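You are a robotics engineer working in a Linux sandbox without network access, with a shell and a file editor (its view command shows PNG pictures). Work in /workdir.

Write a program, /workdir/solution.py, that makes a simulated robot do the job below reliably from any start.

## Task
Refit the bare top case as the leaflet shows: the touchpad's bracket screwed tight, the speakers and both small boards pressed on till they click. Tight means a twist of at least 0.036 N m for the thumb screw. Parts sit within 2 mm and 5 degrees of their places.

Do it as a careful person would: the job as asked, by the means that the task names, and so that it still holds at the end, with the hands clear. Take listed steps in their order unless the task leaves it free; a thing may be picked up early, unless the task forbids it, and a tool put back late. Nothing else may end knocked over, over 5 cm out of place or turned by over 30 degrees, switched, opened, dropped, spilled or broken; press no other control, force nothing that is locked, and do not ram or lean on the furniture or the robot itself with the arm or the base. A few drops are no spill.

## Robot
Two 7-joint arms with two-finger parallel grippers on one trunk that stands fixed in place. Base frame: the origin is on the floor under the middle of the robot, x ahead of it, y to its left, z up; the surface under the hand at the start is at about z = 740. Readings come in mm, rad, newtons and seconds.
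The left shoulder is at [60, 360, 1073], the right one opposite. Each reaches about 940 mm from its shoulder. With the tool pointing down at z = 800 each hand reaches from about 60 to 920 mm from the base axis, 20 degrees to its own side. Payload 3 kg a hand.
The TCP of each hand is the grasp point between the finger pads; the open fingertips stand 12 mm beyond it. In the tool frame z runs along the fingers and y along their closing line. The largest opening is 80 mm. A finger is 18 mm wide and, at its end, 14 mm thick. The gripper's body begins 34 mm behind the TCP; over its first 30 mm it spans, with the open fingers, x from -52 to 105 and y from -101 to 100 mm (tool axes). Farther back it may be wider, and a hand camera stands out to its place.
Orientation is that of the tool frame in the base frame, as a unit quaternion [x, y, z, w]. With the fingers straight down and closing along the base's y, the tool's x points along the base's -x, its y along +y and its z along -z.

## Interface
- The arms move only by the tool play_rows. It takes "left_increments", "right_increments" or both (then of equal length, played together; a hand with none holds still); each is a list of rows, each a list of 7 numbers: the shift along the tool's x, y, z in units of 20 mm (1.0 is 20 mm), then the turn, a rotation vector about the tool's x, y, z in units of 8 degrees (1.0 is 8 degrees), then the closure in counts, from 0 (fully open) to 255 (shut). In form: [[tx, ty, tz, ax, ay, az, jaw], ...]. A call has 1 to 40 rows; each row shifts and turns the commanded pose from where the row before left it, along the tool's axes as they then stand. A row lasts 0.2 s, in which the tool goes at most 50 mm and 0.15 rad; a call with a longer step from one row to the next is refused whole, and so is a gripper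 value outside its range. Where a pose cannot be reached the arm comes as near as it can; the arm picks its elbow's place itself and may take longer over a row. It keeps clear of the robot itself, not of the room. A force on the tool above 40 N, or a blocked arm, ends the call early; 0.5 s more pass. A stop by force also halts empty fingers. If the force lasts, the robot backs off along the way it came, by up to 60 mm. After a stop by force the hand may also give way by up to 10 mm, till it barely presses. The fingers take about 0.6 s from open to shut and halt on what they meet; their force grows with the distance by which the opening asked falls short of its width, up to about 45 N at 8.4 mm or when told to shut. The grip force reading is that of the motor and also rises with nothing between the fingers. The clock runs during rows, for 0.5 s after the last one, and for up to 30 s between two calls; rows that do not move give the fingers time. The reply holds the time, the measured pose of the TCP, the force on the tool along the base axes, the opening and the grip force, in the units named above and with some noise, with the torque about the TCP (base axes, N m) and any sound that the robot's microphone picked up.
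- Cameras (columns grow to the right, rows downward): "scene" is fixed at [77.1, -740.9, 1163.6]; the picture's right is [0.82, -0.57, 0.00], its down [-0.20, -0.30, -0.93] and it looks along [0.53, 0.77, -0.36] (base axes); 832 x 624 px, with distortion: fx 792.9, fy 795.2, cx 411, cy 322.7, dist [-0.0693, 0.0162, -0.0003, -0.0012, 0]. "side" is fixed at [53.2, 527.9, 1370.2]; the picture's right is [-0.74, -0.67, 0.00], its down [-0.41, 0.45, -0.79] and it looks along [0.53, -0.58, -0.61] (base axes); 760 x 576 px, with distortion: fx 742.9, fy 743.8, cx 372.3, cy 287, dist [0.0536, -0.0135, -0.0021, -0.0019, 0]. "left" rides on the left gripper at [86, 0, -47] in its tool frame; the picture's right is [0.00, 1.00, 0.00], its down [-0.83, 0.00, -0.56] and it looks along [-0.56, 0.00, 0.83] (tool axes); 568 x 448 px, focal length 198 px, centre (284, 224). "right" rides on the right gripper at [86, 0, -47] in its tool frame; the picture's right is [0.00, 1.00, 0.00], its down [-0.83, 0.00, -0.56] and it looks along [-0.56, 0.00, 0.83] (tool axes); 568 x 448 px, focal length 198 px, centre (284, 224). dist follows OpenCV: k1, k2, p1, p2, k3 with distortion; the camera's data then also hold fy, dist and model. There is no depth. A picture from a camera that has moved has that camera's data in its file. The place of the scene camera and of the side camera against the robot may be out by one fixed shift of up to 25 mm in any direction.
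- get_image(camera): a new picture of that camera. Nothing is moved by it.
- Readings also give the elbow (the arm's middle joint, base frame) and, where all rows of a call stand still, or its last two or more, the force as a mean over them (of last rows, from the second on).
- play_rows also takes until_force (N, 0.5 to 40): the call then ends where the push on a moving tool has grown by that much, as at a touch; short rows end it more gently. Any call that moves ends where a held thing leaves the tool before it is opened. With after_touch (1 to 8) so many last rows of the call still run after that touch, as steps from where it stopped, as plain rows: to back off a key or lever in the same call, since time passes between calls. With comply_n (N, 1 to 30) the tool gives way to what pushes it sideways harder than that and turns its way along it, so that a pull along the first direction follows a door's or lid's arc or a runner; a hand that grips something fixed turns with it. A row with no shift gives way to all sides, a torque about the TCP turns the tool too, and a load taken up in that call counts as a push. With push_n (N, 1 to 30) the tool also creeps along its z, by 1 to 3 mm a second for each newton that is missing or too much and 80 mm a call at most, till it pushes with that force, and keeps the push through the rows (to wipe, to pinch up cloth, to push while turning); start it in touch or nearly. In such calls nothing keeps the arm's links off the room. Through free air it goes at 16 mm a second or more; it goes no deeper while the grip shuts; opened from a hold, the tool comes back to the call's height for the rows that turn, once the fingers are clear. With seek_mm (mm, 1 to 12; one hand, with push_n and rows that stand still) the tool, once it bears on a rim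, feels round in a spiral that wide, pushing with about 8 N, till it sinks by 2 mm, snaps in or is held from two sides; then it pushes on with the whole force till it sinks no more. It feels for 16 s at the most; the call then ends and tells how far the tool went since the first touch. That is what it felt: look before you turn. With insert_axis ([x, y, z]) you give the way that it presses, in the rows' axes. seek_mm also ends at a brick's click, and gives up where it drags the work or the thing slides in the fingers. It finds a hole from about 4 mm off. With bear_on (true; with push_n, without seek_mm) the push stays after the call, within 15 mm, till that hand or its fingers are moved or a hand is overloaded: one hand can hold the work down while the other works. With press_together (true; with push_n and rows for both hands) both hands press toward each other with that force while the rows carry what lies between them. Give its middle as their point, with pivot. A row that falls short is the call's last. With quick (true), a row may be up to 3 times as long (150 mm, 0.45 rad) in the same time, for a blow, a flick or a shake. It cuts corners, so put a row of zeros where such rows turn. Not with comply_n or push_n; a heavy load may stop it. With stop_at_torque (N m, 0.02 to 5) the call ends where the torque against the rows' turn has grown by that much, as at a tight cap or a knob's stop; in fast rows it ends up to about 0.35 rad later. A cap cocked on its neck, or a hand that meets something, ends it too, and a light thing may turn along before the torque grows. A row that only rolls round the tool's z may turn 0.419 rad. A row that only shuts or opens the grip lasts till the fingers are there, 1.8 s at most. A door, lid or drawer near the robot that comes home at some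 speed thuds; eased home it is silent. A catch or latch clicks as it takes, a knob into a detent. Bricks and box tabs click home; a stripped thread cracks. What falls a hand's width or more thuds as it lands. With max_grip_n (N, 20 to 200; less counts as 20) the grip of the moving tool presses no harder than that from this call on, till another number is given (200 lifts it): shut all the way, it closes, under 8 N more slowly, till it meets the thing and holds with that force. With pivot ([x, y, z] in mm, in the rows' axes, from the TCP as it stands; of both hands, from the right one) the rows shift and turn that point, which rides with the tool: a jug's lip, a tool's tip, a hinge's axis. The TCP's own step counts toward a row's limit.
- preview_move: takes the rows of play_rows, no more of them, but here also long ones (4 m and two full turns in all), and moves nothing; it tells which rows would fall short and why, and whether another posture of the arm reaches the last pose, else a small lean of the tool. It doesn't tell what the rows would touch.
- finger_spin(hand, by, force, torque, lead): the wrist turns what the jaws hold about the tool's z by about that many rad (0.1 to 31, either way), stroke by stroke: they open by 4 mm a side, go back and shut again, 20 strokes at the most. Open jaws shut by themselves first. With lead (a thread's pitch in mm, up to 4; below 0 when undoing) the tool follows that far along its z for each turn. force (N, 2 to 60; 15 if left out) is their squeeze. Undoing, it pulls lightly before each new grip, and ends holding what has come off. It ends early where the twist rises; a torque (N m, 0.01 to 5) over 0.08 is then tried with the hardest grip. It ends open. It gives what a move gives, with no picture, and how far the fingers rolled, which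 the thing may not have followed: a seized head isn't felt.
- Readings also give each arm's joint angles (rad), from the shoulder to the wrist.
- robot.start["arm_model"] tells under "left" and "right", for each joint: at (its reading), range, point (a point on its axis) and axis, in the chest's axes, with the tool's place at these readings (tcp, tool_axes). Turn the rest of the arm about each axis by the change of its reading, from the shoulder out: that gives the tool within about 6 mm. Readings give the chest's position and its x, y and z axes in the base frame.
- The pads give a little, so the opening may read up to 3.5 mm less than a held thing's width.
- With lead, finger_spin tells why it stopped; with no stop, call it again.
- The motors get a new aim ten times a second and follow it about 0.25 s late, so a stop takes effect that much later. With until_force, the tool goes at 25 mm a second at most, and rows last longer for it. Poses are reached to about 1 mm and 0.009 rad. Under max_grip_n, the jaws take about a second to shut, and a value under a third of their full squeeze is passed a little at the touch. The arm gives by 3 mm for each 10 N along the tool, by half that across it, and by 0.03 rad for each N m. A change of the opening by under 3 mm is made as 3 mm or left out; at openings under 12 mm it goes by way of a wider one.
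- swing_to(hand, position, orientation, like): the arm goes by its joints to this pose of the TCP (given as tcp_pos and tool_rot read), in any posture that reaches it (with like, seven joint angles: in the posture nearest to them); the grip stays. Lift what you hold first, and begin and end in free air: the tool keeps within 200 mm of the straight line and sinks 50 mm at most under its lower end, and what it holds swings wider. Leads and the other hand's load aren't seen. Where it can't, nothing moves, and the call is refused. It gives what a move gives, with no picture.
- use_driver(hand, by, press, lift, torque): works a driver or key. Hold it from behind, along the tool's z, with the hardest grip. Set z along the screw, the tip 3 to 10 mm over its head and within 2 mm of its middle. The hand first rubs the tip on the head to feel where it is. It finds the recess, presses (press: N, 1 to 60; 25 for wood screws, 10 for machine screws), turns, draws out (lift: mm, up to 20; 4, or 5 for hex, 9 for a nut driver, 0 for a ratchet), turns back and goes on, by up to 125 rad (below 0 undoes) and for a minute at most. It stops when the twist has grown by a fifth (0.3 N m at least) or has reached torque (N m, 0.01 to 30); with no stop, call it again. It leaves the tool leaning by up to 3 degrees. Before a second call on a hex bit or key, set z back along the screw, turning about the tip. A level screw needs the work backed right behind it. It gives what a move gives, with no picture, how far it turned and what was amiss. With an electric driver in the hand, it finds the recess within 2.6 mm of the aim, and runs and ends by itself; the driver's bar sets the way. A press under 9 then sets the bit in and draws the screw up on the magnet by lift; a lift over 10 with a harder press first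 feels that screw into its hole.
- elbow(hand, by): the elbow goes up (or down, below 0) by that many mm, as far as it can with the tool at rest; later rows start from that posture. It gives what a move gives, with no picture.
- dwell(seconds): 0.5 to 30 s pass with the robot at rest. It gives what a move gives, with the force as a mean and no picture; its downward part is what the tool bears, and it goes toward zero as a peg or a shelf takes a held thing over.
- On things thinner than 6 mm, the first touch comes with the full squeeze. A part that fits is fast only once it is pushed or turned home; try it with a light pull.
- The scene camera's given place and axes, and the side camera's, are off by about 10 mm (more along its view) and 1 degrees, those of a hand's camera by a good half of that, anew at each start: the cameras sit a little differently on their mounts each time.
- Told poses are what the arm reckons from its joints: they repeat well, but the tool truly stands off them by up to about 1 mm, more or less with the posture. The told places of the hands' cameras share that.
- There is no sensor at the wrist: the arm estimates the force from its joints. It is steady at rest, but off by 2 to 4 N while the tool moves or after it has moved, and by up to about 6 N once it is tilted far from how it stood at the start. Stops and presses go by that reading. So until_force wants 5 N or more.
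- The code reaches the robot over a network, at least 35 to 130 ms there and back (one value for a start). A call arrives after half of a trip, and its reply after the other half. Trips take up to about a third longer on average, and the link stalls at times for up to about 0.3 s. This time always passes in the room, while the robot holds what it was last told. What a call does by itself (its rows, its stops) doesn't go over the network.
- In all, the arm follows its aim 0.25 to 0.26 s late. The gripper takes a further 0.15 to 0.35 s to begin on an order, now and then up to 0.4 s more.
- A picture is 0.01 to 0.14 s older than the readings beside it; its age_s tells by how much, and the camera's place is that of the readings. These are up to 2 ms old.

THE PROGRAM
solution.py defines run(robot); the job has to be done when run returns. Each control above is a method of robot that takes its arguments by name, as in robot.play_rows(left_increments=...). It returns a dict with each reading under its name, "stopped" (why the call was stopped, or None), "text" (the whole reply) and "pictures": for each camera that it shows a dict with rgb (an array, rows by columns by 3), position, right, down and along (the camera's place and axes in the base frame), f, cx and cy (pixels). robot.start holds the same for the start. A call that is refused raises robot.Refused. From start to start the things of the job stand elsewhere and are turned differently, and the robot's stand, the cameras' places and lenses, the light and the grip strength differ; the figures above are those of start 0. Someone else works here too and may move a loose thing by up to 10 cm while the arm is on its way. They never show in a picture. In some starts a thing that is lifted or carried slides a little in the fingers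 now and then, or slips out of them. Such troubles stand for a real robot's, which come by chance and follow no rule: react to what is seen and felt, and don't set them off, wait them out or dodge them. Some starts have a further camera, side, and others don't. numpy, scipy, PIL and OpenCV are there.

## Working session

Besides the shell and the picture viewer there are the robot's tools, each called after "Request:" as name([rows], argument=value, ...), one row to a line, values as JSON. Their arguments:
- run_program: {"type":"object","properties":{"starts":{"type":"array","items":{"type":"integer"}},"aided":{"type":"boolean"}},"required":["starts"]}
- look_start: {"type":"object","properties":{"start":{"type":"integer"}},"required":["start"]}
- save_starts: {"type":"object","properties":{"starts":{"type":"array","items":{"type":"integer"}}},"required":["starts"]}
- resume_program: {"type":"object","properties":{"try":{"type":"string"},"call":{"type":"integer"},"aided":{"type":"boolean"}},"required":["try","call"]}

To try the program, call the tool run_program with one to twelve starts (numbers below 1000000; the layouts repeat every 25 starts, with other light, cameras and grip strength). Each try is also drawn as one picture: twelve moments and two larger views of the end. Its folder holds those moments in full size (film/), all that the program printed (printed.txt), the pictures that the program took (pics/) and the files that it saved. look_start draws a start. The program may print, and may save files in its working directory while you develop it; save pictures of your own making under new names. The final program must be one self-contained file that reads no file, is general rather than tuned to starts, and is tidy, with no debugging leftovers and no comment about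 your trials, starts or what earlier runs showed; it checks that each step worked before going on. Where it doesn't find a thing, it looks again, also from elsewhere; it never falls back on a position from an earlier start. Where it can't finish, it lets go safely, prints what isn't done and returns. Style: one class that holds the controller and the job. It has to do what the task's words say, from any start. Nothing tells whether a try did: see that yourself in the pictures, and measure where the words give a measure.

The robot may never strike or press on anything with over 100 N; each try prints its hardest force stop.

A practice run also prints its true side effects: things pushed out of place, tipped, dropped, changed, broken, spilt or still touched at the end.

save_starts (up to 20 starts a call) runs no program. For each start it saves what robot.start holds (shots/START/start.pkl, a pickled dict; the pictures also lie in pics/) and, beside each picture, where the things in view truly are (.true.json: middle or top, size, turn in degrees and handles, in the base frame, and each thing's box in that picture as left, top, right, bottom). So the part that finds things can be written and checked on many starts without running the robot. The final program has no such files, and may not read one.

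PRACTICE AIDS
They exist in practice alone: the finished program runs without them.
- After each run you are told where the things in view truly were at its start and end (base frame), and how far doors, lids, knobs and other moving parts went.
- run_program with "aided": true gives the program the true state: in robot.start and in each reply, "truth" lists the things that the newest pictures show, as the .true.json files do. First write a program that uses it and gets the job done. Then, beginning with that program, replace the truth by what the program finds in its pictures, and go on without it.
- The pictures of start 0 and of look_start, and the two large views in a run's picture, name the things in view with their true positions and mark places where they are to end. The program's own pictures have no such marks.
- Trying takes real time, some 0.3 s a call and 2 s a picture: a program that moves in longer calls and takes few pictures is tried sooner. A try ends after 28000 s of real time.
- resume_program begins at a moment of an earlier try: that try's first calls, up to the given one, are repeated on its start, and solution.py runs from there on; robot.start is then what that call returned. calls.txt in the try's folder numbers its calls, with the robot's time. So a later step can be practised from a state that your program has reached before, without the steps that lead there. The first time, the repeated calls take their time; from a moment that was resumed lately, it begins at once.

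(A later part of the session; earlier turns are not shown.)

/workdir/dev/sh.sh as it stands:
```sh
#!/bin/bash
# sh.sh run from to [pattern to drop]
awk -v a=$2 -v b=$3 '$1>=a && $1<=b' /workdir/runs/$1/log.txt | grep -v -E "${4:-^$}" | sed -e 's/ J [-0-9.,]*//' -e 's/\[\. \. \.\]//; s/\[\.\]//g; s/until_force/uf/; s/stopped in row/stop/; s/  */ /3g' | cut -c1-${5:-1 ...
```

Request:
run_program(starts=[300,302,304,305,307,308,310,313,316,319,321,323])

```text
start 300: the program ran to its end; ended at 1157 s after 588 calls; force stops 0; side effects: none; picture: runs/028_start300/film.png
truly, at the start (base frame, mm): touchpad middle [607.0, 178.0, 762.0], turned 90.0 degrees; steel bracket middle [530.0, 220.0, 760.0], turned -93.0 degrees; keyboard support bar middle [470.0, -305.0, 760.0], turned -88.0 degrees; thumb screw middle [517.0, -58.0, 754.0], turned 4.0 degrees; thumb screw middle [434.0, -350.0, 754.0], turned -64.0 degrees; thumb screw middle [535.0, -16.0, 754.0], turned -160.0 degrees; thumb screw middle [555.0, -67.0, 758.0], turned 69.0 degrees; speaker middle [440.0, 170.0, 761.0], turned -82.0 degrees; speaker middle [440.0, 270.0, 761.0], turned -96.0 degrees; power button board middle [565.0, -245.0, 761.0], turned -90.0 degrees; port board middle [565.0, -335.0, 760.0], turned -90.0 degrees; bare top case middle [575.0, -30.0, 754.0], turned -90.0 degrees; top case leaflet middle [882.0, -28.0, 873.0], turned -89.0 degrees; blue job board middle [540.0, -30.0, 766.0], turned -90.0 degrees; data lead middle [577.0, -600.0, 743.0]; data plug middle [711.0, -571.0, 745.0], turned -90.0 degrees
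truly, at the end (base frame, mm): touchpad middle [525.0, -31.0, 756.0], turned -90.0 degrees; steel bracket middle [524.0, -30.0, 759.0], turned -90.0 degrees; keyboard support bar middle [620.0, -31.0, 757.0], turned -90.0 degrees; thumb screw middle [507.0, 24.0, 758.0], turned -14.0 degrees; thumb screw middle [507.0, -85.0, 758.0], turned -112.0 degrees; thumb screw middle [543.0, 24.0, 758.0], turned 78.0 degrees; thumb screw middle [543.0, -85.0, 758.0], turned 47.0 degrees; speaker middle [506.0, 75.0, 757.0], turned -90.0 degrees; speaker middle [506.0, -135.0, 757.0], turned -90.0 degrees; power button board middle [544.0, 75.0, 758.0], turned -90.0 degrees; port board middle [544.0, -135.0, 758.0], turned -90.0 degrees; data lead middle [577.0, -600.0, 743.0]; test drive middle [665.0, 460.0, 794.0], turned -90.0 degrees; graphics card middle [683.0, 515.0, 775.0], turned 0.0 degrees; power lead middle [577.0, -725.0, 743.0]; memory module middle [685.0, 567.0, 760.0], turned -90.0 degrees
support bar: it does not go down onto its seat
The top case is refitted.
t 1157.2 cpu 73

start 302: the program ran to its end; ended at 1169 s after 578 calls; force stops 0; side effects: none; picture: runs/028_start302/film.png
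truly, at the start (base frame, mm): touchpad middle [799.0, -2.0, 762.0], turned -92.0 degrees; steel bracket middle [680.0, 270.0, 760.0], turned -93.0 degrees; keyboard support bar middle [620.0, -255.0, 760.0], turned -88.0 degrees; thumb screw middle [530.0, 3.0, 754.0], turned 130.0 degrees; thumb screw middle [584.0, -101.0, 754.0], turned 145.0 degrees; thumb screw middle [686.0, -160.0, 754.0], turned 48.0 degrees; thumb screw middle [781.0, -341.0, 754.0], turned 78.0 degrees; speaker middle [590.0, 220.0, 761.0], turned -82.0 degrees; speaker middle [590.0, 320.0, 761.0], turned -96.0 degrees; power button board middle [715.0, -195.0, 760.0], turned -90.0 degrees; port board middle [715.0, -285.0, 760.0], turned -90.0 degrees; data lead middle [727.0, -550.0, 743.0]; blue job board middle [690.0, 20.0, 766.0], turned -90.0 degrees; bare top case middle [725.0, 20.0, 754.0], turned -90.0 degrees; test drive middle [815.0, 510.0, 794.0], turned -90.0 degrees; data plug middle [861.0, -521.0, 745.0], turned -90.0 degrees
truly, at the end (base frame, mm): touchpad middle [675.0, 21.0, 756.0], turned -90.0 degrees; steel bracket middle [676.0, 20.0, 759.0], turned -90.0 degrees; keyboard support bar middle [771.0, 20.0, 757.0], turned -89.0 degrees; thumb screw middle [693.0, 75.0, 758.0], turned 167.0 degrees; thumb screw middle [657.0, 75.0, 758.0], turned -160.0 degrees; thumb screw middle [693.0, -34.0, 758.0], turned -83.0 degrees; thumb screw middle [657.0, -34.0, 758.0], turned 6.0 degrees; speaker middle [656.0, -85.0, 757.0], turned -90.0 degrees; speaker middle [656.0, 125.0, 757.0], turned -90.0 degrees; power button board middle [694.0, 125.0, 758.0], turned -90.0 degrees; port board middle [694.0, -85.0, 758.0], turned -90.0 degrees
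touchpad: it does not sit in its place
support bar: it is not where it was seen
The top case is refitted.
t 1168.8 cpu 133

start 304: the program ran to its end; ended at 1180 s after 568 calls; force stops 0; side effects: none; picture: runs/028_start304/film.png
truly, at the start (base frame, mm): touchpad middle [811.0, 261.0, 760.0], turned -72.0 degrees; steel bracket middle [730.0, 220.0, 760.0], turned -93.0 degrees; keyboard support bar middle [670.0, -305.0, 760.0], turned -88.0 degrees; thumb screw middle [815.0, -284.0, 754.0], turned 150.0 degrees; thumb screw middle [585.0, -76.0, 754.0], turned -3.0 degrees; thumb screw middle [874.0, -428.0, 745.0], turned -173.0 degrees; thumb screw middle [815.0, -332.0, 754.0], turned -115.0 degrees; speaker middle [640.0, 170.0, 761.0], turned -82.0 degrees; speaker middle [640.0, 270.0, 761.0], turned -96.0 degrees; power button board middle [765.0, -245.0, 761.0], turned -90.0 degrees; port board middle [765.0, -335.0, 760.0], turned -90.0 degrees; test drive middle [865.0, 460.0, 794.0], turned -90.0 degrees; blue job board middle [740.0, -30.0, 766.0], turned -90.0 degrees; bare top case middle [775.0, -30.0, 754.0], turned -90.0 degrees; graphics card middle [883.0, 515.0, 775.0], turned 0.0 degrees
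truly, at the end (base frame, mm): touchpad middle [725.0, -30.0, 756.0], turned -90.0 degrees; steel bracket middle [725.0, -31.0, 759.0], turned -89.0 degrees; keyboard support bar middle [821.0, -30.0, 757.0], turned -90.0 degrees; thumb screw middle [707.0, 24.0, 758.0], turned 99.0 degrees; thumb screw middle [743.0, 24.0, 758.0], turned 48.0 degrees; thumb screw middle [707.0, -85.0, 758.0], turned -82.0 degrees; thumb screw middle [743.0, -85.0, 758.0], turned -169.0 degrees; speaker middle [706.0, -135.0, 757.0], turned -90.0 degrees; speaker middle [706.0, 75.0, 757.0], turned -90.0 degrees; power button board middle [744.0, 75.0, 758.0], turned -90.0 degrees; port board middle [744.0, -135.0, 758.0], turned -90.0 degrees
support bar: it does not go down onto its seat
The top case is refitted.
t 1180.0 cpu 111

start 305: the program ran to its end; ended at 1030 s after 525 calls; force stops 0; side effects: none; picture: runs/028_start305/film.png
truly, at the start (base frame, mm): touchpad middle [734.0, 275.0, 758.0], turned -83.0 degrees; steel bracket middle [630.0, 220.0, 760.0], turned -93.0 degrees; keyboard support bar middle [570.0, -305.0, 760.0], turned -88.0 degrees; thumb screw middle [660.0, 22.0, 758.0], turned 22.0 degrees; thumb screw middle [528.0, -43.0, 754.0], turned -158.0 degrees; thumb screw middle [517.0, -90.0, 754.0], turned -162.0 degrees; thumb screw middle [651.0, -43.0, 758.0], turned -104.0 degrees; speaker middle [540.0, 170.0, 761.0], turned -82.0 degrees; speaker middle [540.0, 270.0, 761.0], turned -96.0 degrees; power button board middle [665.0, -245.0, 760.0], turned -90.0 degrees; port board middle [665.0, -335.0, 760.0], turned -90.0 degrees; blue job board middle [640.0, -30.0, 766.0], turned -90.0 degrees; bare top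 case middle [675.0, -30.0, 754.0], turned -90.0 degrees; data lead middle [677.0, -600.0, 743.0]; test drive middle [765.0, 460.0, 794.0], turned -90.0 degrees
truly, at the end (base frame, mm): touchpad middle [625.0, -30.0, 756.0], turned -90.0 degrees; steel bracket middle [625.0, -29.0, 759.0], turned -90.0 degrees; keyboard support bar middle [721.0, -29.0, 757.0], turned -90.0 degrees; thumb screw middle [607.0, -84.0, 758.0], turned 8.0 degrees; thumb screw middle [607.0, 25.0, 758.0], turned -101.0 degrees; thumb screw middle [643.0, -84.0, 758.0], turned -101.0 degrees; thumb screw middle [643.0, 25.0, 758.0], turned -137.0 degrees; speaker middle [606.0, -135.0, 757.0], turned -90.0 degrees; speaker middle [606.0, 75.0, 757.0], turned -90.0 degrees; power button board middle [644.0, 75.0, 758.0], turned -91.0 degrees; port board middle [644.0, -135.0, 758.0], turned -90.0 degrees; data lead middle [677.0, -600.0, 743.0]
The top case is refitted.
t 1030.2 cpu 69

start 307: the program ran to its end; ended at 966 s after 485 calls; force stops 0; side effects: none; picture: runs/028_start307/film.png
truly, at the start (base frame, mm): touchpad middle [700.0, 338.0, 762.0], turned -52.0 degrees; steel bracket middle [580.0, 370.0, 760.0], turned -93.0 degrees; keyboard support bar middle [520.0, -155.0, 760.0], turned -88.0 degrees; thumb screw middle [469.0, 11.0, 754.0], turned -62.0 degrees; thumb screw middle [422.0, -148.0, 754.0], turned 21.0 degrees; thumb screw middle [555.0, 5.0, 758.0], turned -40.0 degrees; thumb screw middle [738.0, -173.0, 754.0], turned 30.0 degrees; speaker middle [490.0, 320.0, 761.0], turned -82.0 degrees; speaker middle [490.0, 420.0, 761.0], turned -96.0 degrees; power button board middle [615.0, -95.0, 760.0], turned -90.0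 degrees; port board middle [615.0, -185.0, 760.0], turned -90.0 degrees; blue job board middle [590.0, 120.0, 766.0], turned -90.0 degrees; bare top case middle [625.0, 120.0, 754.0], turned -90.0 degrees; data lead middle [627.0, -450.0, 743.0]; data plug middle [761.0, -421.0, 745.0], turned -90.0 degrees
truly, at the end (base frame, mm): touchpad middle [575.0, 120.0, 756.0], turned -90.0 degrees; steel bracket middle [575.0, 120.0, 759.0], turned -90.0 degrees; keyboard support bar middle [672.0, 121.0, 757.0], turned -90.0 degrees; thumb screw middle [557.0, 175.0, 758.0], turned -9.0 degrees; thumb screw middle [593.0, 66.0, 758.0], turned 110.0 degrees; thumb screw middle [593.0, 175.0, 758.0], turned 7.0 degrees; thumb screw middle [557.0, 66.0, 758.0], turned -18.0 degrees; speaker middle [556.0, 15.0, 757.0], turned -90.0 degrees; speaker middle [556.0, 225.0, 757.0], turned -90.0 degrees; power button board middle [594.0, 225.0, 758.0], turned -90.0 degrees; port board middle [594.0, 15.0, 758.0], turned -90.0 degrees; data lead middle [627.0, -450.0, 743.0]; power lead middle [626.0, -575.0, 743.0]; test drive middle [715.0, 610.0, 794.0], turned -90.0 degrees
The top case is refitted.
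t 965.5 cpu 79

start 308: the program ran to its end; ended at 1208 s after 573 calls; force stops 0; side effects: none; picture: runs/028_start308/film.png
truly, at the start (base frame, mm): touchpad middle [715.0, 204.0, 760.0], turned 64.0 degrees; steel bracket middle [580.0, 270.0, 760.0], turned -93.0 degrees; keyboard support bar middle [520.0, -255.0, 760.0], turned -88.0 degrees; thumb screw middle [620.0, 133.0, 759.0], turned 73.0 degrees; thumb screw middle [510.0, 47.0, 754.0], turned -15.0 degrees; thumb screw middle [432.0, -284.0, 754.0], turned 41.0 degrees; thumb screw middle [565.0, -381.0, 745.0], turned 0.0 degrees; speaker middle [490.0, 220.0, 761.0], turned -82.0 degrees; speaker middle [490.0, 320.0, 761.0], turned -96.0 degrees; power button board middle [615.0, -195.0, 760.0], turned -90.0 degrees; port board middle [615.0, -285.0, 760.0], turned -90.0 degrees; bare top case middle [625.0, 20.0, 754.0], turned -90.0 degrees; blue job board middle [590.0, 20.0, 766.0], turned -90.0 degrees; test drive middle [715.0, 510.0, 794.0], turned -90.0 degrees
truly, at the end (base frame, mm): touchpad middle [573.0, 19.0, 756.0], turned -90.0 degrees; steel bracket middle [573.0, 19.0, 759.0], turned -90.0 degrees; keyboard support bar middle [669.0, 19.0, 757.0], turned -90.0 degrees; thumb screw middle [591.0, 74.0, 758.0], turned 100.0 degrees; thumb screw middle [555.0, 74.0, 758.0], turned -123.0 degrees; thumb screw middle [592.0, -35.0, 758.0], turned -46.0 degrees; thumb screw middle [556.0, -35.0, 758.0], turned 168.0 degrees; speaker middle [555.0, -86.0, 757.0], turned -90.0 degrees; speaker middle [554.0, 124.0, 757.0], turned -90.0 degrees; power button board middle [592.0, 124.0, 758.0], turned -90.0 degrees; port board middle [593.0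, -86.0, 758.0], turned -90.0 degrees; data lead middle [627.0, -550.0, 743.0]; power lead middle [626.0, -675.0, 743.0]; test drive middle [715.0, 510.0, 794.0], turned -90.0 degrees; graphics card middle [733.0, 565.0, 775.0], turned 0.0 degrees
thumb screw 4: it found no way there; nothing moved
The top case is refitted.
t 1208.3 cpu 119

start 310: the program ran to its end; ended at 1316 s after 647 calls; force stops 0; side effects: none; picture: runs/028_start310/film.png
truly, at the start (base frame, mm): touchpad middle [695.0, -5.0, 762.0], turned 62.0 degrees; steel bracket middle [630.0, 320.0, 760.0], turned -93.0 degrees; keyboard support bar middle [570.0, -205.0, 760.0], turned -88.0 degrees; thumb screw middle [821.0, -166.0, 745.0], turned 70.0 degrees; thumb screw middle [458.0, -159.0, 745.0], turned 86.0 degrees; thumb screw middle [838.0, -240.0, 745.0], turned -89.0 degrees; thumb screw middle [523.0, -207.0, 754.0], turned 35.0 degrees; speaker middle [540.0, 270.0, 761.0], turned -82.0 degrees; speaker middle [540.0, 370.0, 761.0], turned -96.0 degrees; power button board middle [665.0, -145.0, 760.0], turned -90.0 degrees; port board middle [665.0, -235.0, 760.0], turned -90.0 degrees; blue job board middle [640.0, 70.0, 766.0], turned -90.0 degrees; bare top case middle [675.0, 70.0, 754.0], turned -90.0 degrees; top case leaflet middle [970.0, 178.0, 873.0], turned -82.0 degrees
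truly, at the end (base frame, mm): touchpad middle [625.0, 70.0, 756.0], turned -90.0 degrees; steel bracket middle [625.0, 70.0, 759.0], turned -90.0 degrees; keyboard support bar middle [720.0, 70.0, 757.0], turned -90.0 degrees; thumb screw middle [643.0, 125.0, 758.0], turned 164.0 degrees; speaker middle [606.0, -35.0, 757.0], turned -90.0 degrees; speaker middle [606.0, 175.0, 757.0], turned -90.0 degrees; power button board middle [644.0, 175.0, 758.0], turned -90.0 degrees; port board middle [644.0, -35.0, 758.0], turned -90.0 degrees; data lead middle [677.0, -500.0, 743.0]; power lead middle [677.0, -625.0, 743.0]
support bar: it does not go down onto its seat
The top case is refitted.
t 1316.1 cpu 74

start 313: the program ran to its end; ended at 965 s after 490 calls; force stops 0; side effects: none; picture: runs/028_start313/film.png
truly, at the start (base frame, mm): touchpad middle [740.0, 189.0, 755.0], turned -64.0 degrees; steel bracket middle [580.0, 220.0, 760.0], turned -93.0 degrees; keyboard support bar middle [520.0, -305.0, 760.0], turned -88.0 degrees; thumb screw middle [473.0, -127.0, 754.0], turned 141.0 degrees; thumb screw middle [651.0, -416.0, 754.0], turned -167.0 degrees; thumb screw middle [480.0, -95.0, 754.0], turned -169.0 degrees; thumb screw middle [460.0, -344.0, 754.0], turned -25.0 degrees; speaker middle [490.0, 170.0, 761.0], turned -82.0 degrees; speaker middle [490.0, 270.0, 761.0], turned -96.0 degrees; power button board middle [615.0, -245.0, 760.0], turned -90.0 degrees; port board middle [615.0, -335.0, 760.0], turned -90.0 degrees; blue job board middle [590.0, -30.0, 766.0], turned -90.0 degrees; bare top case middle [625.0, -30.0, 754.0], turned -90.0 degrees; data lead middle [627.0, -600.0, 743.0]; top case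 leaflet middle [914.0, -47.0, 873.0], turned -94.0 degrees
truly, at the end (base frame, mm): touchpad middle [574.0, -30.0, 756.0], turned -90.0 degrees; steel bracket middle [574.0, -30.0, 759.0], turned -90.0 degrees; keyboard support bar middle [670.0, -30.0, 757.0], turned -90.0 degrees; thumb screw middle [556.0, 25.0, 758.0], turned -173.0 degrees; thumb screw middle [556.0, -84.0, 758.0], turned 123.0 degrees; thumb screw middle [592.0, 25.0, 758.0], turned -111.0 degrees; thumb screw middle [592.0, -84.0, 758.0], turned -103.0 degrees; speaker middle [555.0, -135.0, 757.0], turned -90.0 degrees; speaker middle [555.0, 75.0, 757.0], turned -90.0 degrees; power button board middle [593.0, 75.0, 758.0], turned -90.0 degrees; port board middle [593.0, -135.0, 758.0], turned -90.0 degrees; data lead middle [627.0, -600.0, 743.0]; test drive middle [715.0, 460.0, 794.0], turned -90.0 degrees; power lead middle [627.0, -725.0, 743.0]; graphics card middle [733.0, 515.0, 775.0], turned 0.0 degrees
The top case is refitted.
t 965.3 cpu 84

start 316: the program ran to its end; ended at 1252 s after 605 calls; force stops 0; side effects: none; picture: runs/028_start316/film.png
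truly, at the start (base frame, mm): touchpad middle [834.0, 375.0, 757.0], turned -143.0 degrees; steel bracket middle [730.0, 320.0, 760.0], turned -93.0 degrees; keyboard support bar middle [670.0, -205.0, 760.0], turned -88.0 degrees; thumb screw middle [920.0, -223.0, 746.0], turned 45.0 degrees; thumb screw middle [600.0, -61.0, 754.0], turned -118.0 degrees; thumb screw middle [861.0, -104.0, 754.0], turned 111.0 degrees; thumb screw middle [643.0, 7.0, 754.0], turned -117.0 degrees; speaker middle [640.0, 270.0, 761.0], turned -82.0 degrees; speaker middle [640.0, 370.0, 761.0], turned -96.0 degrees; power button board middle [765.0, -145.0, 760.0], turned -90.0 degrees; port board middle [765.0, -235.0, 760.0], turned -90.0 degrees; blue job board middle [740.0, 70.0, 766.0], turned -90.0 degrees; bare top case middle [775.0, 70.0, 754.0], turned -90.0 degrees; test drive middle [865.0, 560.0, 794.0], turned -90.0 degrees; data lead middle [777.0, -500.0, 743.0]
truly, at the end (base frame, mm): touchpad middle [725.0, 70.0, 756.0], turned -90.0 degrees; steel bracket middle [725.0, 70.0, 759.0], turned -90.0 degrees; keyboard support bar middle [821.0, 69.0, 757.0], turned -90.0 degrees; thumb screw middle [707.0, 15.0, 758.0], turned 69.0 degrees; thumb screw middle [707.0, 124.0, 758.0], turned -56.0 degrees; thumb screw middle [743.0, 15.0, 758.0], turned 134.0 degrees; thumb screw middle [743.0, 124.0, 758.0], turned 69.0 degrees; speaker middle [706.0, -35.0, 757.0], turned -90.0 degrees; speaker middle [706.0, 175.0, 757.0], turned -90.0 degrees; power button board middle [744.0, 175.0, 758.0], turned -90.0 degrees; port board middle [744.0, -35.0, 758.0], turned -90.0 degrees
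thumb screw 3: it has been moved
support bar: the left arm has not arrived
The top case is refitted.
t 1251.7 cpu 85

start 319: the program ran to its end; ended at 1158 s after 564 calls; force stops 0; side effects: none; picture: runs/028_start319/film.png
truly, at the start (base frame, mm): touchpad middle [836.0, 413.0, 757.0], turned -167.0 degrees; steel bracket middle [730.0, 370.0, 760.0], turned -93.0 degrees; keyboard support bar middle [670.0, -155.0, 760.0], turned -88.0 degrees; thumb screw middle [634.0, 54.0, 754.0], turned 120.0 degrees; thumb screw middle [660.0, 68.0, 754.0], turned -176.0 degrees; thumb screw middle [813.0, -257.0, 754.0], turned -84.0 degrees; thumb screw middle [880.0, -125.0, 754.0], turned 122.0 degrees; speaker middle [640.0, 320.0, 761.0], turned -82.0 degrees; speaker middle [640.0, 420.0, 761.0], turned -96.0 degrees; power button board middle [765.0, -95.0, 760.0], turned -90.0 degrees; port board middle [765.0, -185.0, 760.0], turned -90.0 degrees; data lead middle [777.0, -450.0, 743.0]
truly, at the end (base frame, mm): touchpad middle [724.0, 121.0, 756.0], turned -90.0 degrees; steel bracket middle [724.0, 121.0, 759.0], turned -90.0 degrees; keyboard support bar middle [821.0, 121.0, 757.0], turned -90.0 degrees; thumb screw middle [707.0, 175.0, 758.0], turned 161.0 degrees; thumb screw middle [743.0, 175.0, 758.0], turned 163.0 degrees; thumb screw middle [707.0, 66.0, 758.0], turned -173.0 degrees; thumb screw middle [743.0, 66.0, 758.0], turned -177.0 degrees; speaker middle [706.0, 16.0, 757.0], turned -90.0 degrees; speaker middle [706.0, 226.0, 757.0], turned -90.0 degrees; power button board middle [744.0, 226.0, 758.0], turned -90.0 degrees; port board middle [744.0, 16.0, 758.0], turned -90.0 degrees
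support bar: the left arm has not arrived
support bar: it does not go down onto its seat
The top case is refitted.
t 1157.8 cpu 102

start 321: the program ran to its end; ended at 1151 s after 583 calls; force stops 0; side effects: none; picture: runs/028_start321/film.png
truly, at the start (base frame, mm): touchpad middle [691.0, -23.0, 762.0], turned -138.0 degrees; steel bracket middle [580.0, 220.0, 760.0], turned -93.0 degrees; keyboard support bar middle [520.0, -305.0, 760.0], turned -88.0 degrees; thumb screw middle [393.0, -185.0, 746.0], turned -147.0 degrees; thumb screw middle [425.0, -324.0, 754.0], turned 33.0 degrees; thumb screw middle [682.0, -228.0, 754.0], turned 107.0 degrees; thumb screw middle [635.0, -380.0, 754.0], turned 123.0 degrees; speaker middle [490.0, 170.0, 761.0], turned -82.0 degrees; speaker middle [490.0, 270.0, 761.0], turned -96.0 degrees; power button board middle [615.0, -245.0, 760.0], turned -90.0 degrees; port board middle [615.0, -335.0, 760.0], turned -90.0 degrees; blue job board middle [590.0, -30.0, 766.0], turned -90.0 degrees; bare top case middle [625.0, -30.0, 754.0], turned -90.0 degrees; data lead middle [627.0, -600.0, 743.0]; data plug middle [761.0, -571.0, 745.0], turned -90.0 degrees; data plug middle [761.0, -629.0, 745.0], turned -90.0 degrees
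truly, at the end (base frame, mm): touchpad middle [576.0, -30.0, 756.0], turned -90.0 degrees; steel bracket middle [575.0, -29.0, 759.0], turned -90.0 degrees; keyboard support bar middle [672.0, -29.0, 757.0], turned -90.0 degrees; thumb screw middle [557.0, 25.0, 758.0], turned -51.0 degrees; thumb screw middle [593.0, -84.0, 758.0], turned -41.0 degrees; thumb screw middle [593.0, 25.0, 758.0], turned -15.0 degrees; thumb screw middle [557.0, -84.0, 758.0], turned 3.0 degrees; speaker middle [556.0, -135.0, 757.0], turned -90.0 degrees; speaker middle [556.0, 75.0, 757.0], turned -90.0 degrees; power button board middle [594.0, 75.0, 758.0], turned -90.0 degrees; port board middle [594.0, -135.0, 758.0], turned -90.0 degrees; data lead middle [627.0, -600.0, 743.0]; test drive middle [715.0, 460.0, 794.0], turned -90.0 degrees; power lead middle [627.0, -725.0, 743.0]; graphics card middle [733.0, 515.0, 775.0], turned 0.0 degrees
bracket: it has slipped out of the fingers
port board: it has slipped out of the fingers
The top case is refitted.
t 1150.8 cpu 74

start 323: the program ran to its end; ended at 1003 s after 503 calls; force stops 0; side effects: none; picture: runs/028_start323/film.png
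truly, at the start (base frame, mm): touchpad middle [743.0, 166.0, 756.0], turned 97.0 degrees; steel bracket middle [580.0, 220.0, 760.0], turned -93.0 degrees; keyboard support bar middle [520.0, -305.0, 760.0], turned -88.0 degrees; thumb screw middle [565.0, -126.0, 758.0], turned -132.0 degrees; thumb screw middle [454.0, -221.0, 754.0], turned -95.0 degrees; thumb screw middle [635.0, -417.0, 754.0], turned -171.0 degrees; thumb screw middle [604.0, -108.0, 758.0], turned -139.0 degrees; speaker middle [490.0, 170.0, 761.0], turned -82.0 degrees; speaker middle [490.0, 270.0, 761.0], turned -96.0 degrees; power button board middle [615.0, -245.0, 761.0], turned -90.0 degrees; port board middle [615.0, -335.0, 760.0], turned -90.0 degrees; blue job board middle [590.0, -30.0, 766.0], turned -90.0 degrees; bare top case middle [625.0, -30.0, 754.0], turned -90.0 degrees; data lead middle [627.0, -600.0, 743.0]
truly, at the end (base frame, mm): touchpad middle [575.0, -29.0, 756.0], turned -90.0 degrees; steel bracket middle [575.0, -30.0, 759.0], turned -90.0 degrees; keyboard support bar middle [672.0, -29.0, 757.0], turned -90.0 degrees; thumb screw middle [557.0, 25.0, 758.0], turned -75.0 degrees; thumb screw middle [593.0, -84.0, 758.0], turned 170.0 degrees; thumb screw middle [557.0, -84.0, 758.0], turned 100.0 degrees; thumb screw middle [593.0, 25.0, 758.0], turned 70.0 degrees; speaker middle [556.0, -134.0, 757.0], turned -90.0 degrees; speaker middle [556.0, 76.0, 757.0], turned -90.0 degrees; power button board middle [594.0, 76.0, 758.0], turned -90.0 degrees; port board middle [594.0, -134.0, 758.0], turned -90.0 degrees; data lead middle [627.0, -600.0, 743.0]; test drive middle [715.0, 460.0, 794.0], turned -90.0 degrees; power lead middle [627.0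, -725.0, 743.0]; graphics card middle [733.0, 515.0, 775.0], turned 0.0 degrees
The top case is refitted.
t 1003.3 cpu 84
```

```bash
cd /workdir; for s in 300 304 310 319 316 302; do echo "== $s"; grep -n -E "persist support bar|!!" runs/028_start$s/log.txt | cut -c1-150; done; grep -l "does not go down" runs/02[0134]*/printed.txt | wc -l;  grep -h "support bar" runs/02[0134]*/printed.txt | sort | uniq -c
```

```text
== 300
1142:1100.4 persist support bar f
1200:1133.9   lower_onto !! RuntimeError('it does not go down onto its seat')
1201:1133.9  install !! RuntimeError('it does not go down onto its seat')
== 304
1093:1110.4 persist support bar f
1151:1146.3   lower_onto !! RuntimeError('it does not go down onto its seat')
1152:1146.3  install !! RuntimeError('it does not go down onto its seat')
== 310
1232:1246.4 persist support bar f
1291:1293.8   lower_onto !! RuntimeError('it does not go down onto its seat')
1292:1293.8  install !! RuntimeError('it does not go down onto its seat')
== 319
1001:1005.3 persist support bar f
1008:1014.7   examine !! RuntimeError('the left arm has not arrived')
1009:1014.7  install !! RuntimeError('the left arm has not arrived')
1128:1135.3   lower_onto !! RuntimeError('it does not go down onto its seat')
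1129:1135.3  install !! RuntimeError('it does not go down onto its seat')
== 316
549: 592.9     confirm !! RuntimeError('it has been moved')
550: 592.9    take !! RuntimeError('it has been moved')
551: 592.9   set_aside !! RuntimeError('it has been moved')
552: 592.9  fasten !! RuntimeError('it has been moved')
1180:1195.5 persist support bar f
1238:1235.3   release !! RuntimeError('the left arm has not arrived')
1239:1235.3  install !! RuntimeError('the left arm has not arrived')
== 302
195: 167.6  install !! RuntimeError('it does not sit in its place')
1028: 961.3 persist support bar f
1129:1061.7   examine !! RuntimeError('it is not where it was seen')
1130:1061.7  install !! RuntimeError('it is not where it was seen')
1
      1 Not done: bracket, thumb screw 1, thumb screw 2, thumb screw 3, thumb screw 4, left speaker, right speaker, power button board, port board, support bar
      1 Not done: port board, support bar
      1 Not done: right speaker, power button board, port board, support bar
      1 support bar: it does not go down onto its seat
      1 support bar: it does not sit in its place
      2 support bar: it has slipped out of the fingers
      1 support bar: it is not where it was seen
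      1 support bar: the left arm has not arrived
```

View /workdir/runs/028_start310/film.png

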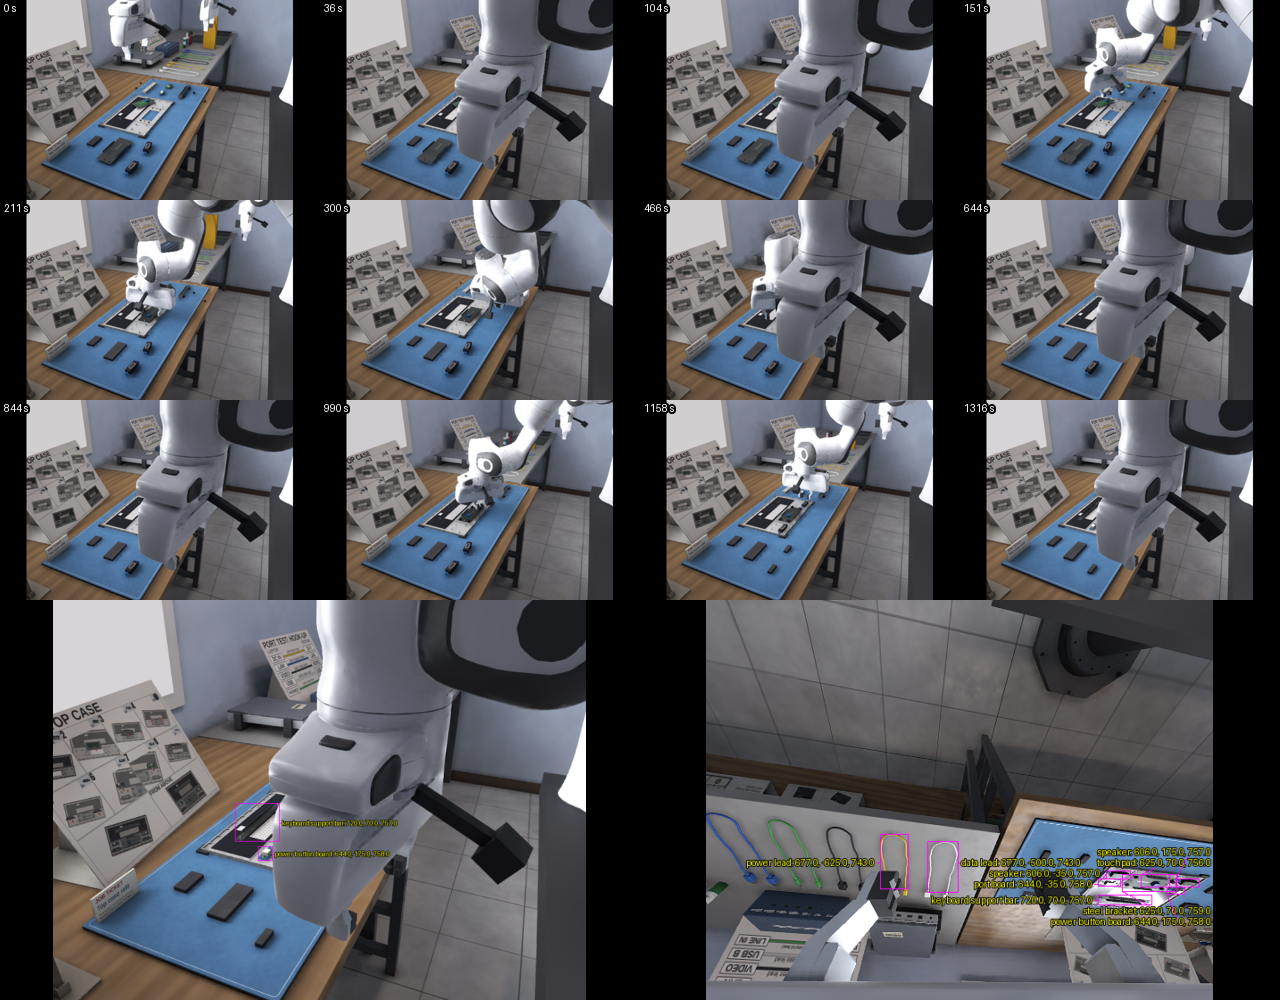

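```bash
cd /workdir; dev/sh.sh 028_start300 1100 1160 'image' 150 | head -75; ls runs/028_start310/pics | tail -4
```

```text
1100.4    recognise port<-31.0 -104.6 2.3 y0.1 t0.2>
1100.4     fit_part port <-31.0 -104.6 2.3 y0.1 t0.2> [. .] [10] -> [<-30.8 -104.9 2.7 y0.0 t0.2> 0.84] 
1100.4    recognise -> <-30.8 -104.9 2.7 y0.0 t0.2> 
1100.4   sits port<-30.8 -104.9 2.7 y0.0 t0.2> <-31.1 -105.0 2.0 y0.0 t0.0>
1100.4    refit_case right [. .]
1100.4     fit CASE <573.8 -30.5 750.6 y-0.0 t0.2> -> [<0.2 0.2 0.4 y0.0 t0.0> 0.85] 
1100.4   sits -> True 
1100.4  install -> True 
1100.4 persist -> True 
1100.4 persist support bar f
1100.4  install bar <46.0 0.0 1.0 y0.0 t0.0>
1100.4   make_room bar<-104.2 -274.7 3.6 y2.1 t0.1> <46.0 0.0 1.0 y0.0 t0.0>
1100.4   plan bar<-104.2 -274.7 3.6 y2.1 t0.1> [100] [[<46.0 0.0 1.0 y0.0 t0.0> 0]] -> plan(right c1.4 w16 <46.0 0.0 1.0 y0.0 t0.0>) 
1100.4   examine bar<-104.2 -274.7 3.6 y2.1 t0.1> right
1100.4    #554 r 6 <-71.4 -304.1 43.4 y-40.3 t0.4> w 79.9 F [-1.0, 1.2, -0.3] 
1102.5    #556 r 18 <-95.1 -229.9 43.8 y79.8 t0.5> w 79.9 F [0.9, 2.3, 1.5] 
1106.8    recognise bar<-104.2 -274.7 3.6 y2.1 t0.1>
1106.8     fit_part bar <-104.2 -274.7 3.6 y2.1 t0.1> [. .] [10] -> [<-105.2 -274.7 3.5 y2.0 t0.2> 0.74] 
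1106.8    recognise -> <-105.2 -274.7 3.5 y2.0 t0.2> 
1106.8   sits bar<-105.2 -274.7 3.5 y2.0 t0.2> <46.0 0.0 1.0 y0.0 t0.0>
1106.8   sits -> False 
1106.8   plan bar<-105.2 -274.7 3.5 y2.0 t0.2> [100] [[<46.0 0.0 1.0 y0.0 t0.0> 0]] -> plan(right c0.4 w16 <46.0 0.0 1.0 y0.0 t0.0>) 
1106.8   take bar<-105.2 -274.7 3.5 y2.0 t0.2> plan(right c0.4 w16 <46.0 0.0 1.0 y0.0 t0.0>) 200
1106.8    #558 r 4 <-104.6 -274.7 43.1 y91.7 t0.1> w 23.8 F [1.5, 0.9, -0.1] 
1108.4    confirm bar<-105.2 -274.7 3.5 y2.0 t0.2> .
1108.4     fit bar <-105.2 -274.7 3.5 y2.0 t0.2> [6] [4] [10] -> [<-105.2 -274.6 3.6 y2.0 t0.3> 0.72] 
1108.4     fit bar <-105.2 -274.6 3.6 y2.0 t0.3> [6] [1.50 1.50] [10] -> [<-105.3 -274.6 3.5 y2.1 t0.4> 0.72] 
1108.4    come_down right <-105.3 -274.6 18.3 y92.0 t0.3>
1108.4     settle right <-105.3 -274.6 28.3 y92.0 t0.3>
1108.4      #560 r 3 <-104.3 -274.0 28.2 y91.7 t0.1> w 23.8 F [1.5, 1.8, 1.8] 
1109.7      #561 r 1 <-105.3 -274.4 28.1 y91.7 t0.1> w 23.8 F [1.4, 1.8, 1.4] 
1110.5     #562 r 5 <-105.5 -274.3 18.6 y91.7 t0.1> w 23.8 F [-0.8, 1.9, 0.5] uf=6 
1112.2    #563 r 3 <-105.4 -274.3 18.6 y91.7 t0.1> w 14.8 F [-0.8, 2.1, 0.7] max_grip_n=200 
1113.5   lift right
1113.5    #564 r 4 <-105.6 -274.3 29.9 y91.7 t0.1> w 14.8 F [-0.2, 2.7, 0.2] uf=15 
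1115.0    #565 r 2 <-105.5 -274.6 42.6 y91.7 t0.1> w 14.8 F [0.6, 1.8, 0.7] 
1116.0   lower_onto <46.0 0.0 1.0 y0.0 t0.0>
1116.0    line_up <46.0 0.0 1.0 y0.0 t0.0>
1116.0     #566 r 13 <48.5 -0.3 41.1 y89.9 t0.3> w 14.8 F [1.1, 0.3, -1.0] 
1119.2     refit_grip .
1119.2      fit bar <48.6 -0.6 26.1 y-0.1 t0.4> -> [<48.6 -0.5 26.5 y-0.1 t0.4> 0.52] 
1119.2      fit bar <48.6 -0.6 26.1 y-0.1 t0.4> -> [<48.6 -0.7 30.4 y-0.1 t1.8> 0.68] 
1119.2     refit_case right 
1119.2      fit CASE <574.1 -30.3 751.0 y-0.0 t0.2> -> [<0.1 -0.0 -0.3 y-0.0 t0.0> 0.93] 
1119.2     #568 r 4 <45.8 1.1 22.5 y89.5 t1.5> w 14.8 F [2.0, 1.7, -0.1] 
1120.7     refit_grip .
1120.7      fit bar <45.8 0.4 11.8 y-0.5 t0.3> -> [<45.8 0.4 12.0 y-0.4 t0.3> 0.69] 
1120.7      fit bar <45.8 0.4 11.8 y-0.5 t0.3> -> [<45.8 0.4 14.2 y-0.4 t1.9> 0.76] 
1120.7     refit_case right 
1120.7      fit CASE <574.2 -30.4 750.7 y-0.1 t0.2> -> [<0.2 0.2 0.4 y0.0 t0.0> 0.88] 
1120.7     settle right <46.0 0.7 22.5 y90.0 t1.6> 84.80
1120.7      #570 r 1 <45.6 0.9 22.3 y89.5 t1.5> w 14.8 F [1.9, 2.2, -0.3] 
1121.6      #571 r 1 <46.4 1.4 23.1 y90.2 t1.5> w 14.8 F [1.5, 2.3, 0.5] 
1122.4      #572 r 1 <45.8 0.5 22.7 y90.0 t1.5> w 14.8 F [0.7, 0.9, -1.0] 
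1123.2    #573 r 7 <46.4 0.5 15.7 y90.2 t1.1> w 14.8 F [-1.0, -0.3, -0.4] uf=6 stop 6 (right hand): FORCE
1125.0    height_over <46.0 0.0 1.0 y0.0 t0.0> -> 4.15 
1125.0    push right 10
1125.0     #574 r 8 <46.5 0.6 15.7 y90.2 t1.5> w 14.8 F [-1.6, -0.8, 7.6] push_n=10 
1127.2    height_over <46.0 0.0 1.0 y0.0 t0.0> -> 4.15 
1127.2    push right 10
1127.2     #575 r 8 <45.1 -0.6 15.6 y90.0 t1.5> w 14.8 F [0.0, 2.2, 1.1] push_n=10 seek_mm=2.5 stop 8 (right hand): it sank and bears again, or is hel
1133.9    height_over <46.0 0.0 1.0 y0.0 t0.0> -> 4.05 
1133.9   lower_onto !! RuntimeError('it does not go down onto its seat')
1133.9  install !! RuntimeError('it does not go down onto its seat')
1133.9  lift right
1133.9   #576 r 4 <44.5 -0.4 26.8 y90.0 t1.7> w 14.8 F [0.8, 1.6, -0.1] uf=15 
1135.3   #577 r 2 <45.0 -0.2 40.7 y90.0 t1.5> w 14.8 F [0.6, 2.0, 0.4] 
1136.3  put_down 
1136.3   #578 r 22 <46.0 0.1 15.7 y90.0 t1.5> w 14.8 F [-0.2, 1.4, -0.2] uf=6 stop 13 (right hand): FORCE
1139.4   release 
1139.4    #579 r 3 <45.1 -0.3 15.5 y90.0 t1.5> w 17.8 F [0.3, 1.2, 0.1] 
1140.6    #580 r 3 <45.4 -0.2 19.3 y90.0 t1.5> w 17.8 F [1.1, 0.8, 0.2] 
1141.8    #581 r 3 <45.4 -0.2 19.3 y90.0 t1.5> w 23.8 F [1.1, 0.8, 0.2] 
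1143.5    #582 r 4 <44.8 -0.3 44.5 y90.0 t1.5> w 23.8 F [0.4, 2.4, 1.3] 
1144.8  install bar <46.0 0.0 1.0 y0.0 t0.0>
700_left.json
700_left.png
702_left.json
702_left.png
```

```bash
cd /workdir; for a in "304 1130 1150" "310 1278 1296" "319 1120 1137"; do set -- $a; echo == $1; dev/sh.sh 028_start$1 $2 $3 'image|CASE|refit|settle|line_up' 150; done
```

```text
== 304
1130.3    #545 r 2 <-105.6 -320.3 45.6 y92.4 t20.2> w 15.0 F [-1.5, 1.5, -0.5] 
1131.3   lower_onto <46.0 0.0 1.0 y0.0 t0.0>
1131.3     #546 r 13 <46.2 -46.3 42.3 y89.9 t20.0> w 15.0 F [-1.0, 2.3, -1.0] 
1134.5      fit bar <46.5 -0.8 25.3 y-0.4 t0.1> -> [<46.5 -0.9 25.6 y-0.4 t0.1> 0.60] 
1134.5      fit bar <46.5 -0.8 25.3 y-0.4 t0.1> -> [<46.5 -1.0 26.2 y-0.4 t0.5> 0.72] 
1134.5     #548 r 3 <45.4 -46.3 28.1 y90.0 t19.6> w 15.0 F [-1.3, 1.9, 1.3] 
1135.8      fit bar <45.7 -1.1 11.6 y-0.3 t0.2> -> [<45.7 -1.3 11.9 y-0.2 t0.3> 0.38] 
1135.8      fit bar <45.7 -1.1 11.6 y-0.3 t0.2> -> [<45.7 -4.2 13.5 y-0.4 t0.4> 0.61] 
1135.8      #550 r 2 <46.5 -42.5 25.5 y89.9 t19.3> w 15.0 F [-0.5, 0.7, 0.5] 
1137.2      #551 r 1 <45.7 -42.2 26.9 y90.4 t19.2> w 15.0 F [-1.2, 1.9, 0.7] 
1138.0      #552 r 1 <45.7 -42.2 26.7 y90.4 t19.2> w 15.0 F [-1.2, 1.6, 0.6] 
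1138.8    #553 r 7 <46.7 -42.4 24.2 y90.5 t19.5> w 15.0 F [0.2, 1.4, 0.4] uf=6 stop 5 (right hand): FORCE
1140.6    height_over <46.0 0.0 1.0 y0.0 t0.0> -> 8.48 
1140.6    push right 10
1140.6     #554 r 8 <47.3 -42.1 24.1 y90.5 t19.5> w 15.0 F [-2.8, 0.3, 9.5] push_n=10 
1142.8    height_over <46.0 0.0 1.0 y0.0 t0.0> -> 8.44 
1142.8    push right 10
1142.8     #555 r 8 <46.0 -45.1 17.4 y90.2 t19.7> w 15.0 F [-0.6, 1.2, 2.5] push_n=10 seek_mm=2.5 stop 8 (right hand): it sank and bears again, or is 
1146.3    height_over <46.0 0.0 1.0 y0.0 t0.0> -> 1.86 
1146.3   lower_onto !! RuntimeError('it does not go down onto its seat')
1146.3  install !! RuntimeError('it does not go down onto its seat')
1146.3  lift right
1146.3   #556 r 4 <46.9 -45.9 29.3 y90.1 t19.7> w 15.0 F [1.3, 2.0, 1.5] uf=15 
1147.7   #557 r 2 <46.4 -44.9 42.6 y90.1 t19.7> w 15.0 F [0.6, 0.8, 0.9] 
1148.7  put_down 
1148.7   #558 r 23 <46.6 -45.1 22.2 y90.2 t19.7> w 15.0 F [-0.2, -0.2, 0.6] uf=6 stop 11 (right hand): FORCE
== 310
1280.5      fit bar <44.6 1.3 25.9 y0.6 t0.3> -> [<44.5 1.4 26.6 y0.7 t0.3> 0.38] 
1280.5      fit bar <44.6 1.3 25.9 y0.6 t0.3> -> [<44.6 2.1 27.6 y0.5 t0.8> 0.50] 
1280.5     #627 l 3 <46.0 -0.5 24.6 y-89.4 t0.2> w 14.8 F [2.9, 1.6, -1.7] 
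1281.9      fit bar <46.1 0.2 11.5 y0.4 t0.2> -> [<46.0 0.2 11.7 y0.4 t0.3> 0.48] 
1281.9      fit bar <46.1 0.2 11.5 y0.4 t0.2> -> [<46.0 0.2 11.0 y0.4 t0.3> 0.47] 
1281.9      #629 l 1 <46.3 -1.4 24.1 y-89.4 t0.2> w 14.8 F [2.9, 1.8, -1.9] 
1282.9      #630 l 1 <45.4 -0.7 24.2 y-89.4 t0.2> w 14.8 F [2.2, 1.5, -1.9] 
1283.9      #631 l 1 <45.6 -0.8 25.6 y-89.9 t0.2> w 14.8 F [2.1, 1.5, -2.0] 
1284.7    #632 l 7 <46.3 -1.0 16.5 y-89.9 t0.0> w 14.8 F [2.9, 0.9, -0.9] uf=6 stop 7 (left hand): FORCE
1286.7    height_over <46.0 0.0 1.0 y0.0 t0.0> -> 2.66 
1286.7    push left 10
1286.7     #633 l 8 <46.4 -1.0 16.4 y-89.8 t0.3> w 14.8 F [-1.6, 4.3, 11.5] push_n=10 
1289.0    height_over <46.0 0.0 1.0 y0.0 t0.0> -> 2.56 
1289.0    push left 10
1289.0     #634 l 8 <44.2 0.3 16.4 y-90.2 t0.6> w 14.8 F [3.1, 0.8, -0.4] push_n=10 seek_mm=2.5 stop 8 (left hand): it sank and bears again, or is hel
1293.8    height_over <46.0 0.0 1.0 y0.0 t0.0> -> 2.56 
1293.8   lower_onto !! RuntimeError('it does not go down onto its seat')
1293.8  install !! RuntimeError('it does not go down onto its seat')
1293.8  lift left
1293.8   #635 l 4 <44.1 0.5 28.3 y-90.2 t0.6> w 14.8 F [1.6, 2.3, -1.2] uf=15 
1295.2   #636 l 2 <44.1 0.5 41.1 y-90.2 t0.6> w 14.8 F [0.9, 1.3, -1.1] 
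== 319
1120.2   lower_onto <46.0 0.0 1.0 y0.0 t0.0>
1120.2     #542 l 13 <46.3 24.1 40.2 y-89.9 t8.4> w 14.8 F [0.7, -1.3, 0.7] 
1123.4      fit bar <46.3 -0.4 24.3 y0.0 t0.2> -> [<46.3 -0.4 24.6 y0.1 t0.2> 0.59] 
1123.4      fit bar <46.3 -0.4 24.3 y0.0 t0.2> -> [<46.3 2.1 27.4 y0.1 t0.2> 0.69] 
1123.4     #544 l 3 <45.6 22.7 25.1 y-90.0 t8.8> w 14.8 F [1.9, 0.6, 3.8] 
1124.7      fit bar <45.5 0.6 12.4 y0.0 t0.4> -> [<45.5 0.7 12.8 y0.0 t0.4> 0.65] 
1124.7      fit bar <45.5 0.6 12.4 y0.0 t0.4> -> [<45.6 0.9 13.0 y0.1 t0.4> 0.66] 
1124.7      #546 l 1 <45.9 22.4 25.1 y-90.0 t8.8> w 14.8 F [2.0, 1.0, 2.8] 
1125.6      #547 l 1 <45.7 21.6 24.4 y-89.9 t8.8> w 14.8 F [1.4, -0.4, 1.5] 
1126.3      #548 l 1 <45.8 22.0 24.4 y-90.4 t8.8> w 14.8 F [1.9, -0.1, 1.4] 
1127.1    #549 l 7 <46.2 22.1 23.0 y-90.3 t8.6> w 14.8 F [1.0, -1.4, 0.5] uf=6 stop 4 (left hand): FORCE
1128.4    height_over <46.0 0.0 1.0 y0.0 t0.0> -> 9.57 
1128.4    push left 10
1128.4     #550 l 8 <47.5 21.9 23.0 y-90.3 t8.6> w 14.8 F [-1.0, 1.1, 9.8] push_n=10 
1130.6    height_over <46.0 0.0 1.0 y0.0 t0.0> -> 9.57 
1130.6    push left 10
1130.6     #551 l 8 <45.2 25.0 16.7 y-89.9 t8.3> w 14.8 F [-1.0, -1.1, 5.2] push_n=10 seek_mm=2.5 stop 8 (left hand): it sank and bears again, or is h
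1135.3    height_over <46.0 0.0 1.0 y0.0 t0.0> -> 3.14 
1135.3   lower_onto !! RuntimeError('it does not go down onto its seat')
1135.3  install !! RuntimeError('it does not go down onto its seat')
1135.3  lift left
1135.3   #552 l 4 <45.7 25.0 28.8 y-90.0 t8.3> w 14.8 F [2.3, -0.8, -0.1] uf=15 
1136.7   #553 l 2 <45.6 24.7 40.9 y-90.0 t8.3> w 14.8 F [2.8, -0.3, -2.6] 
```

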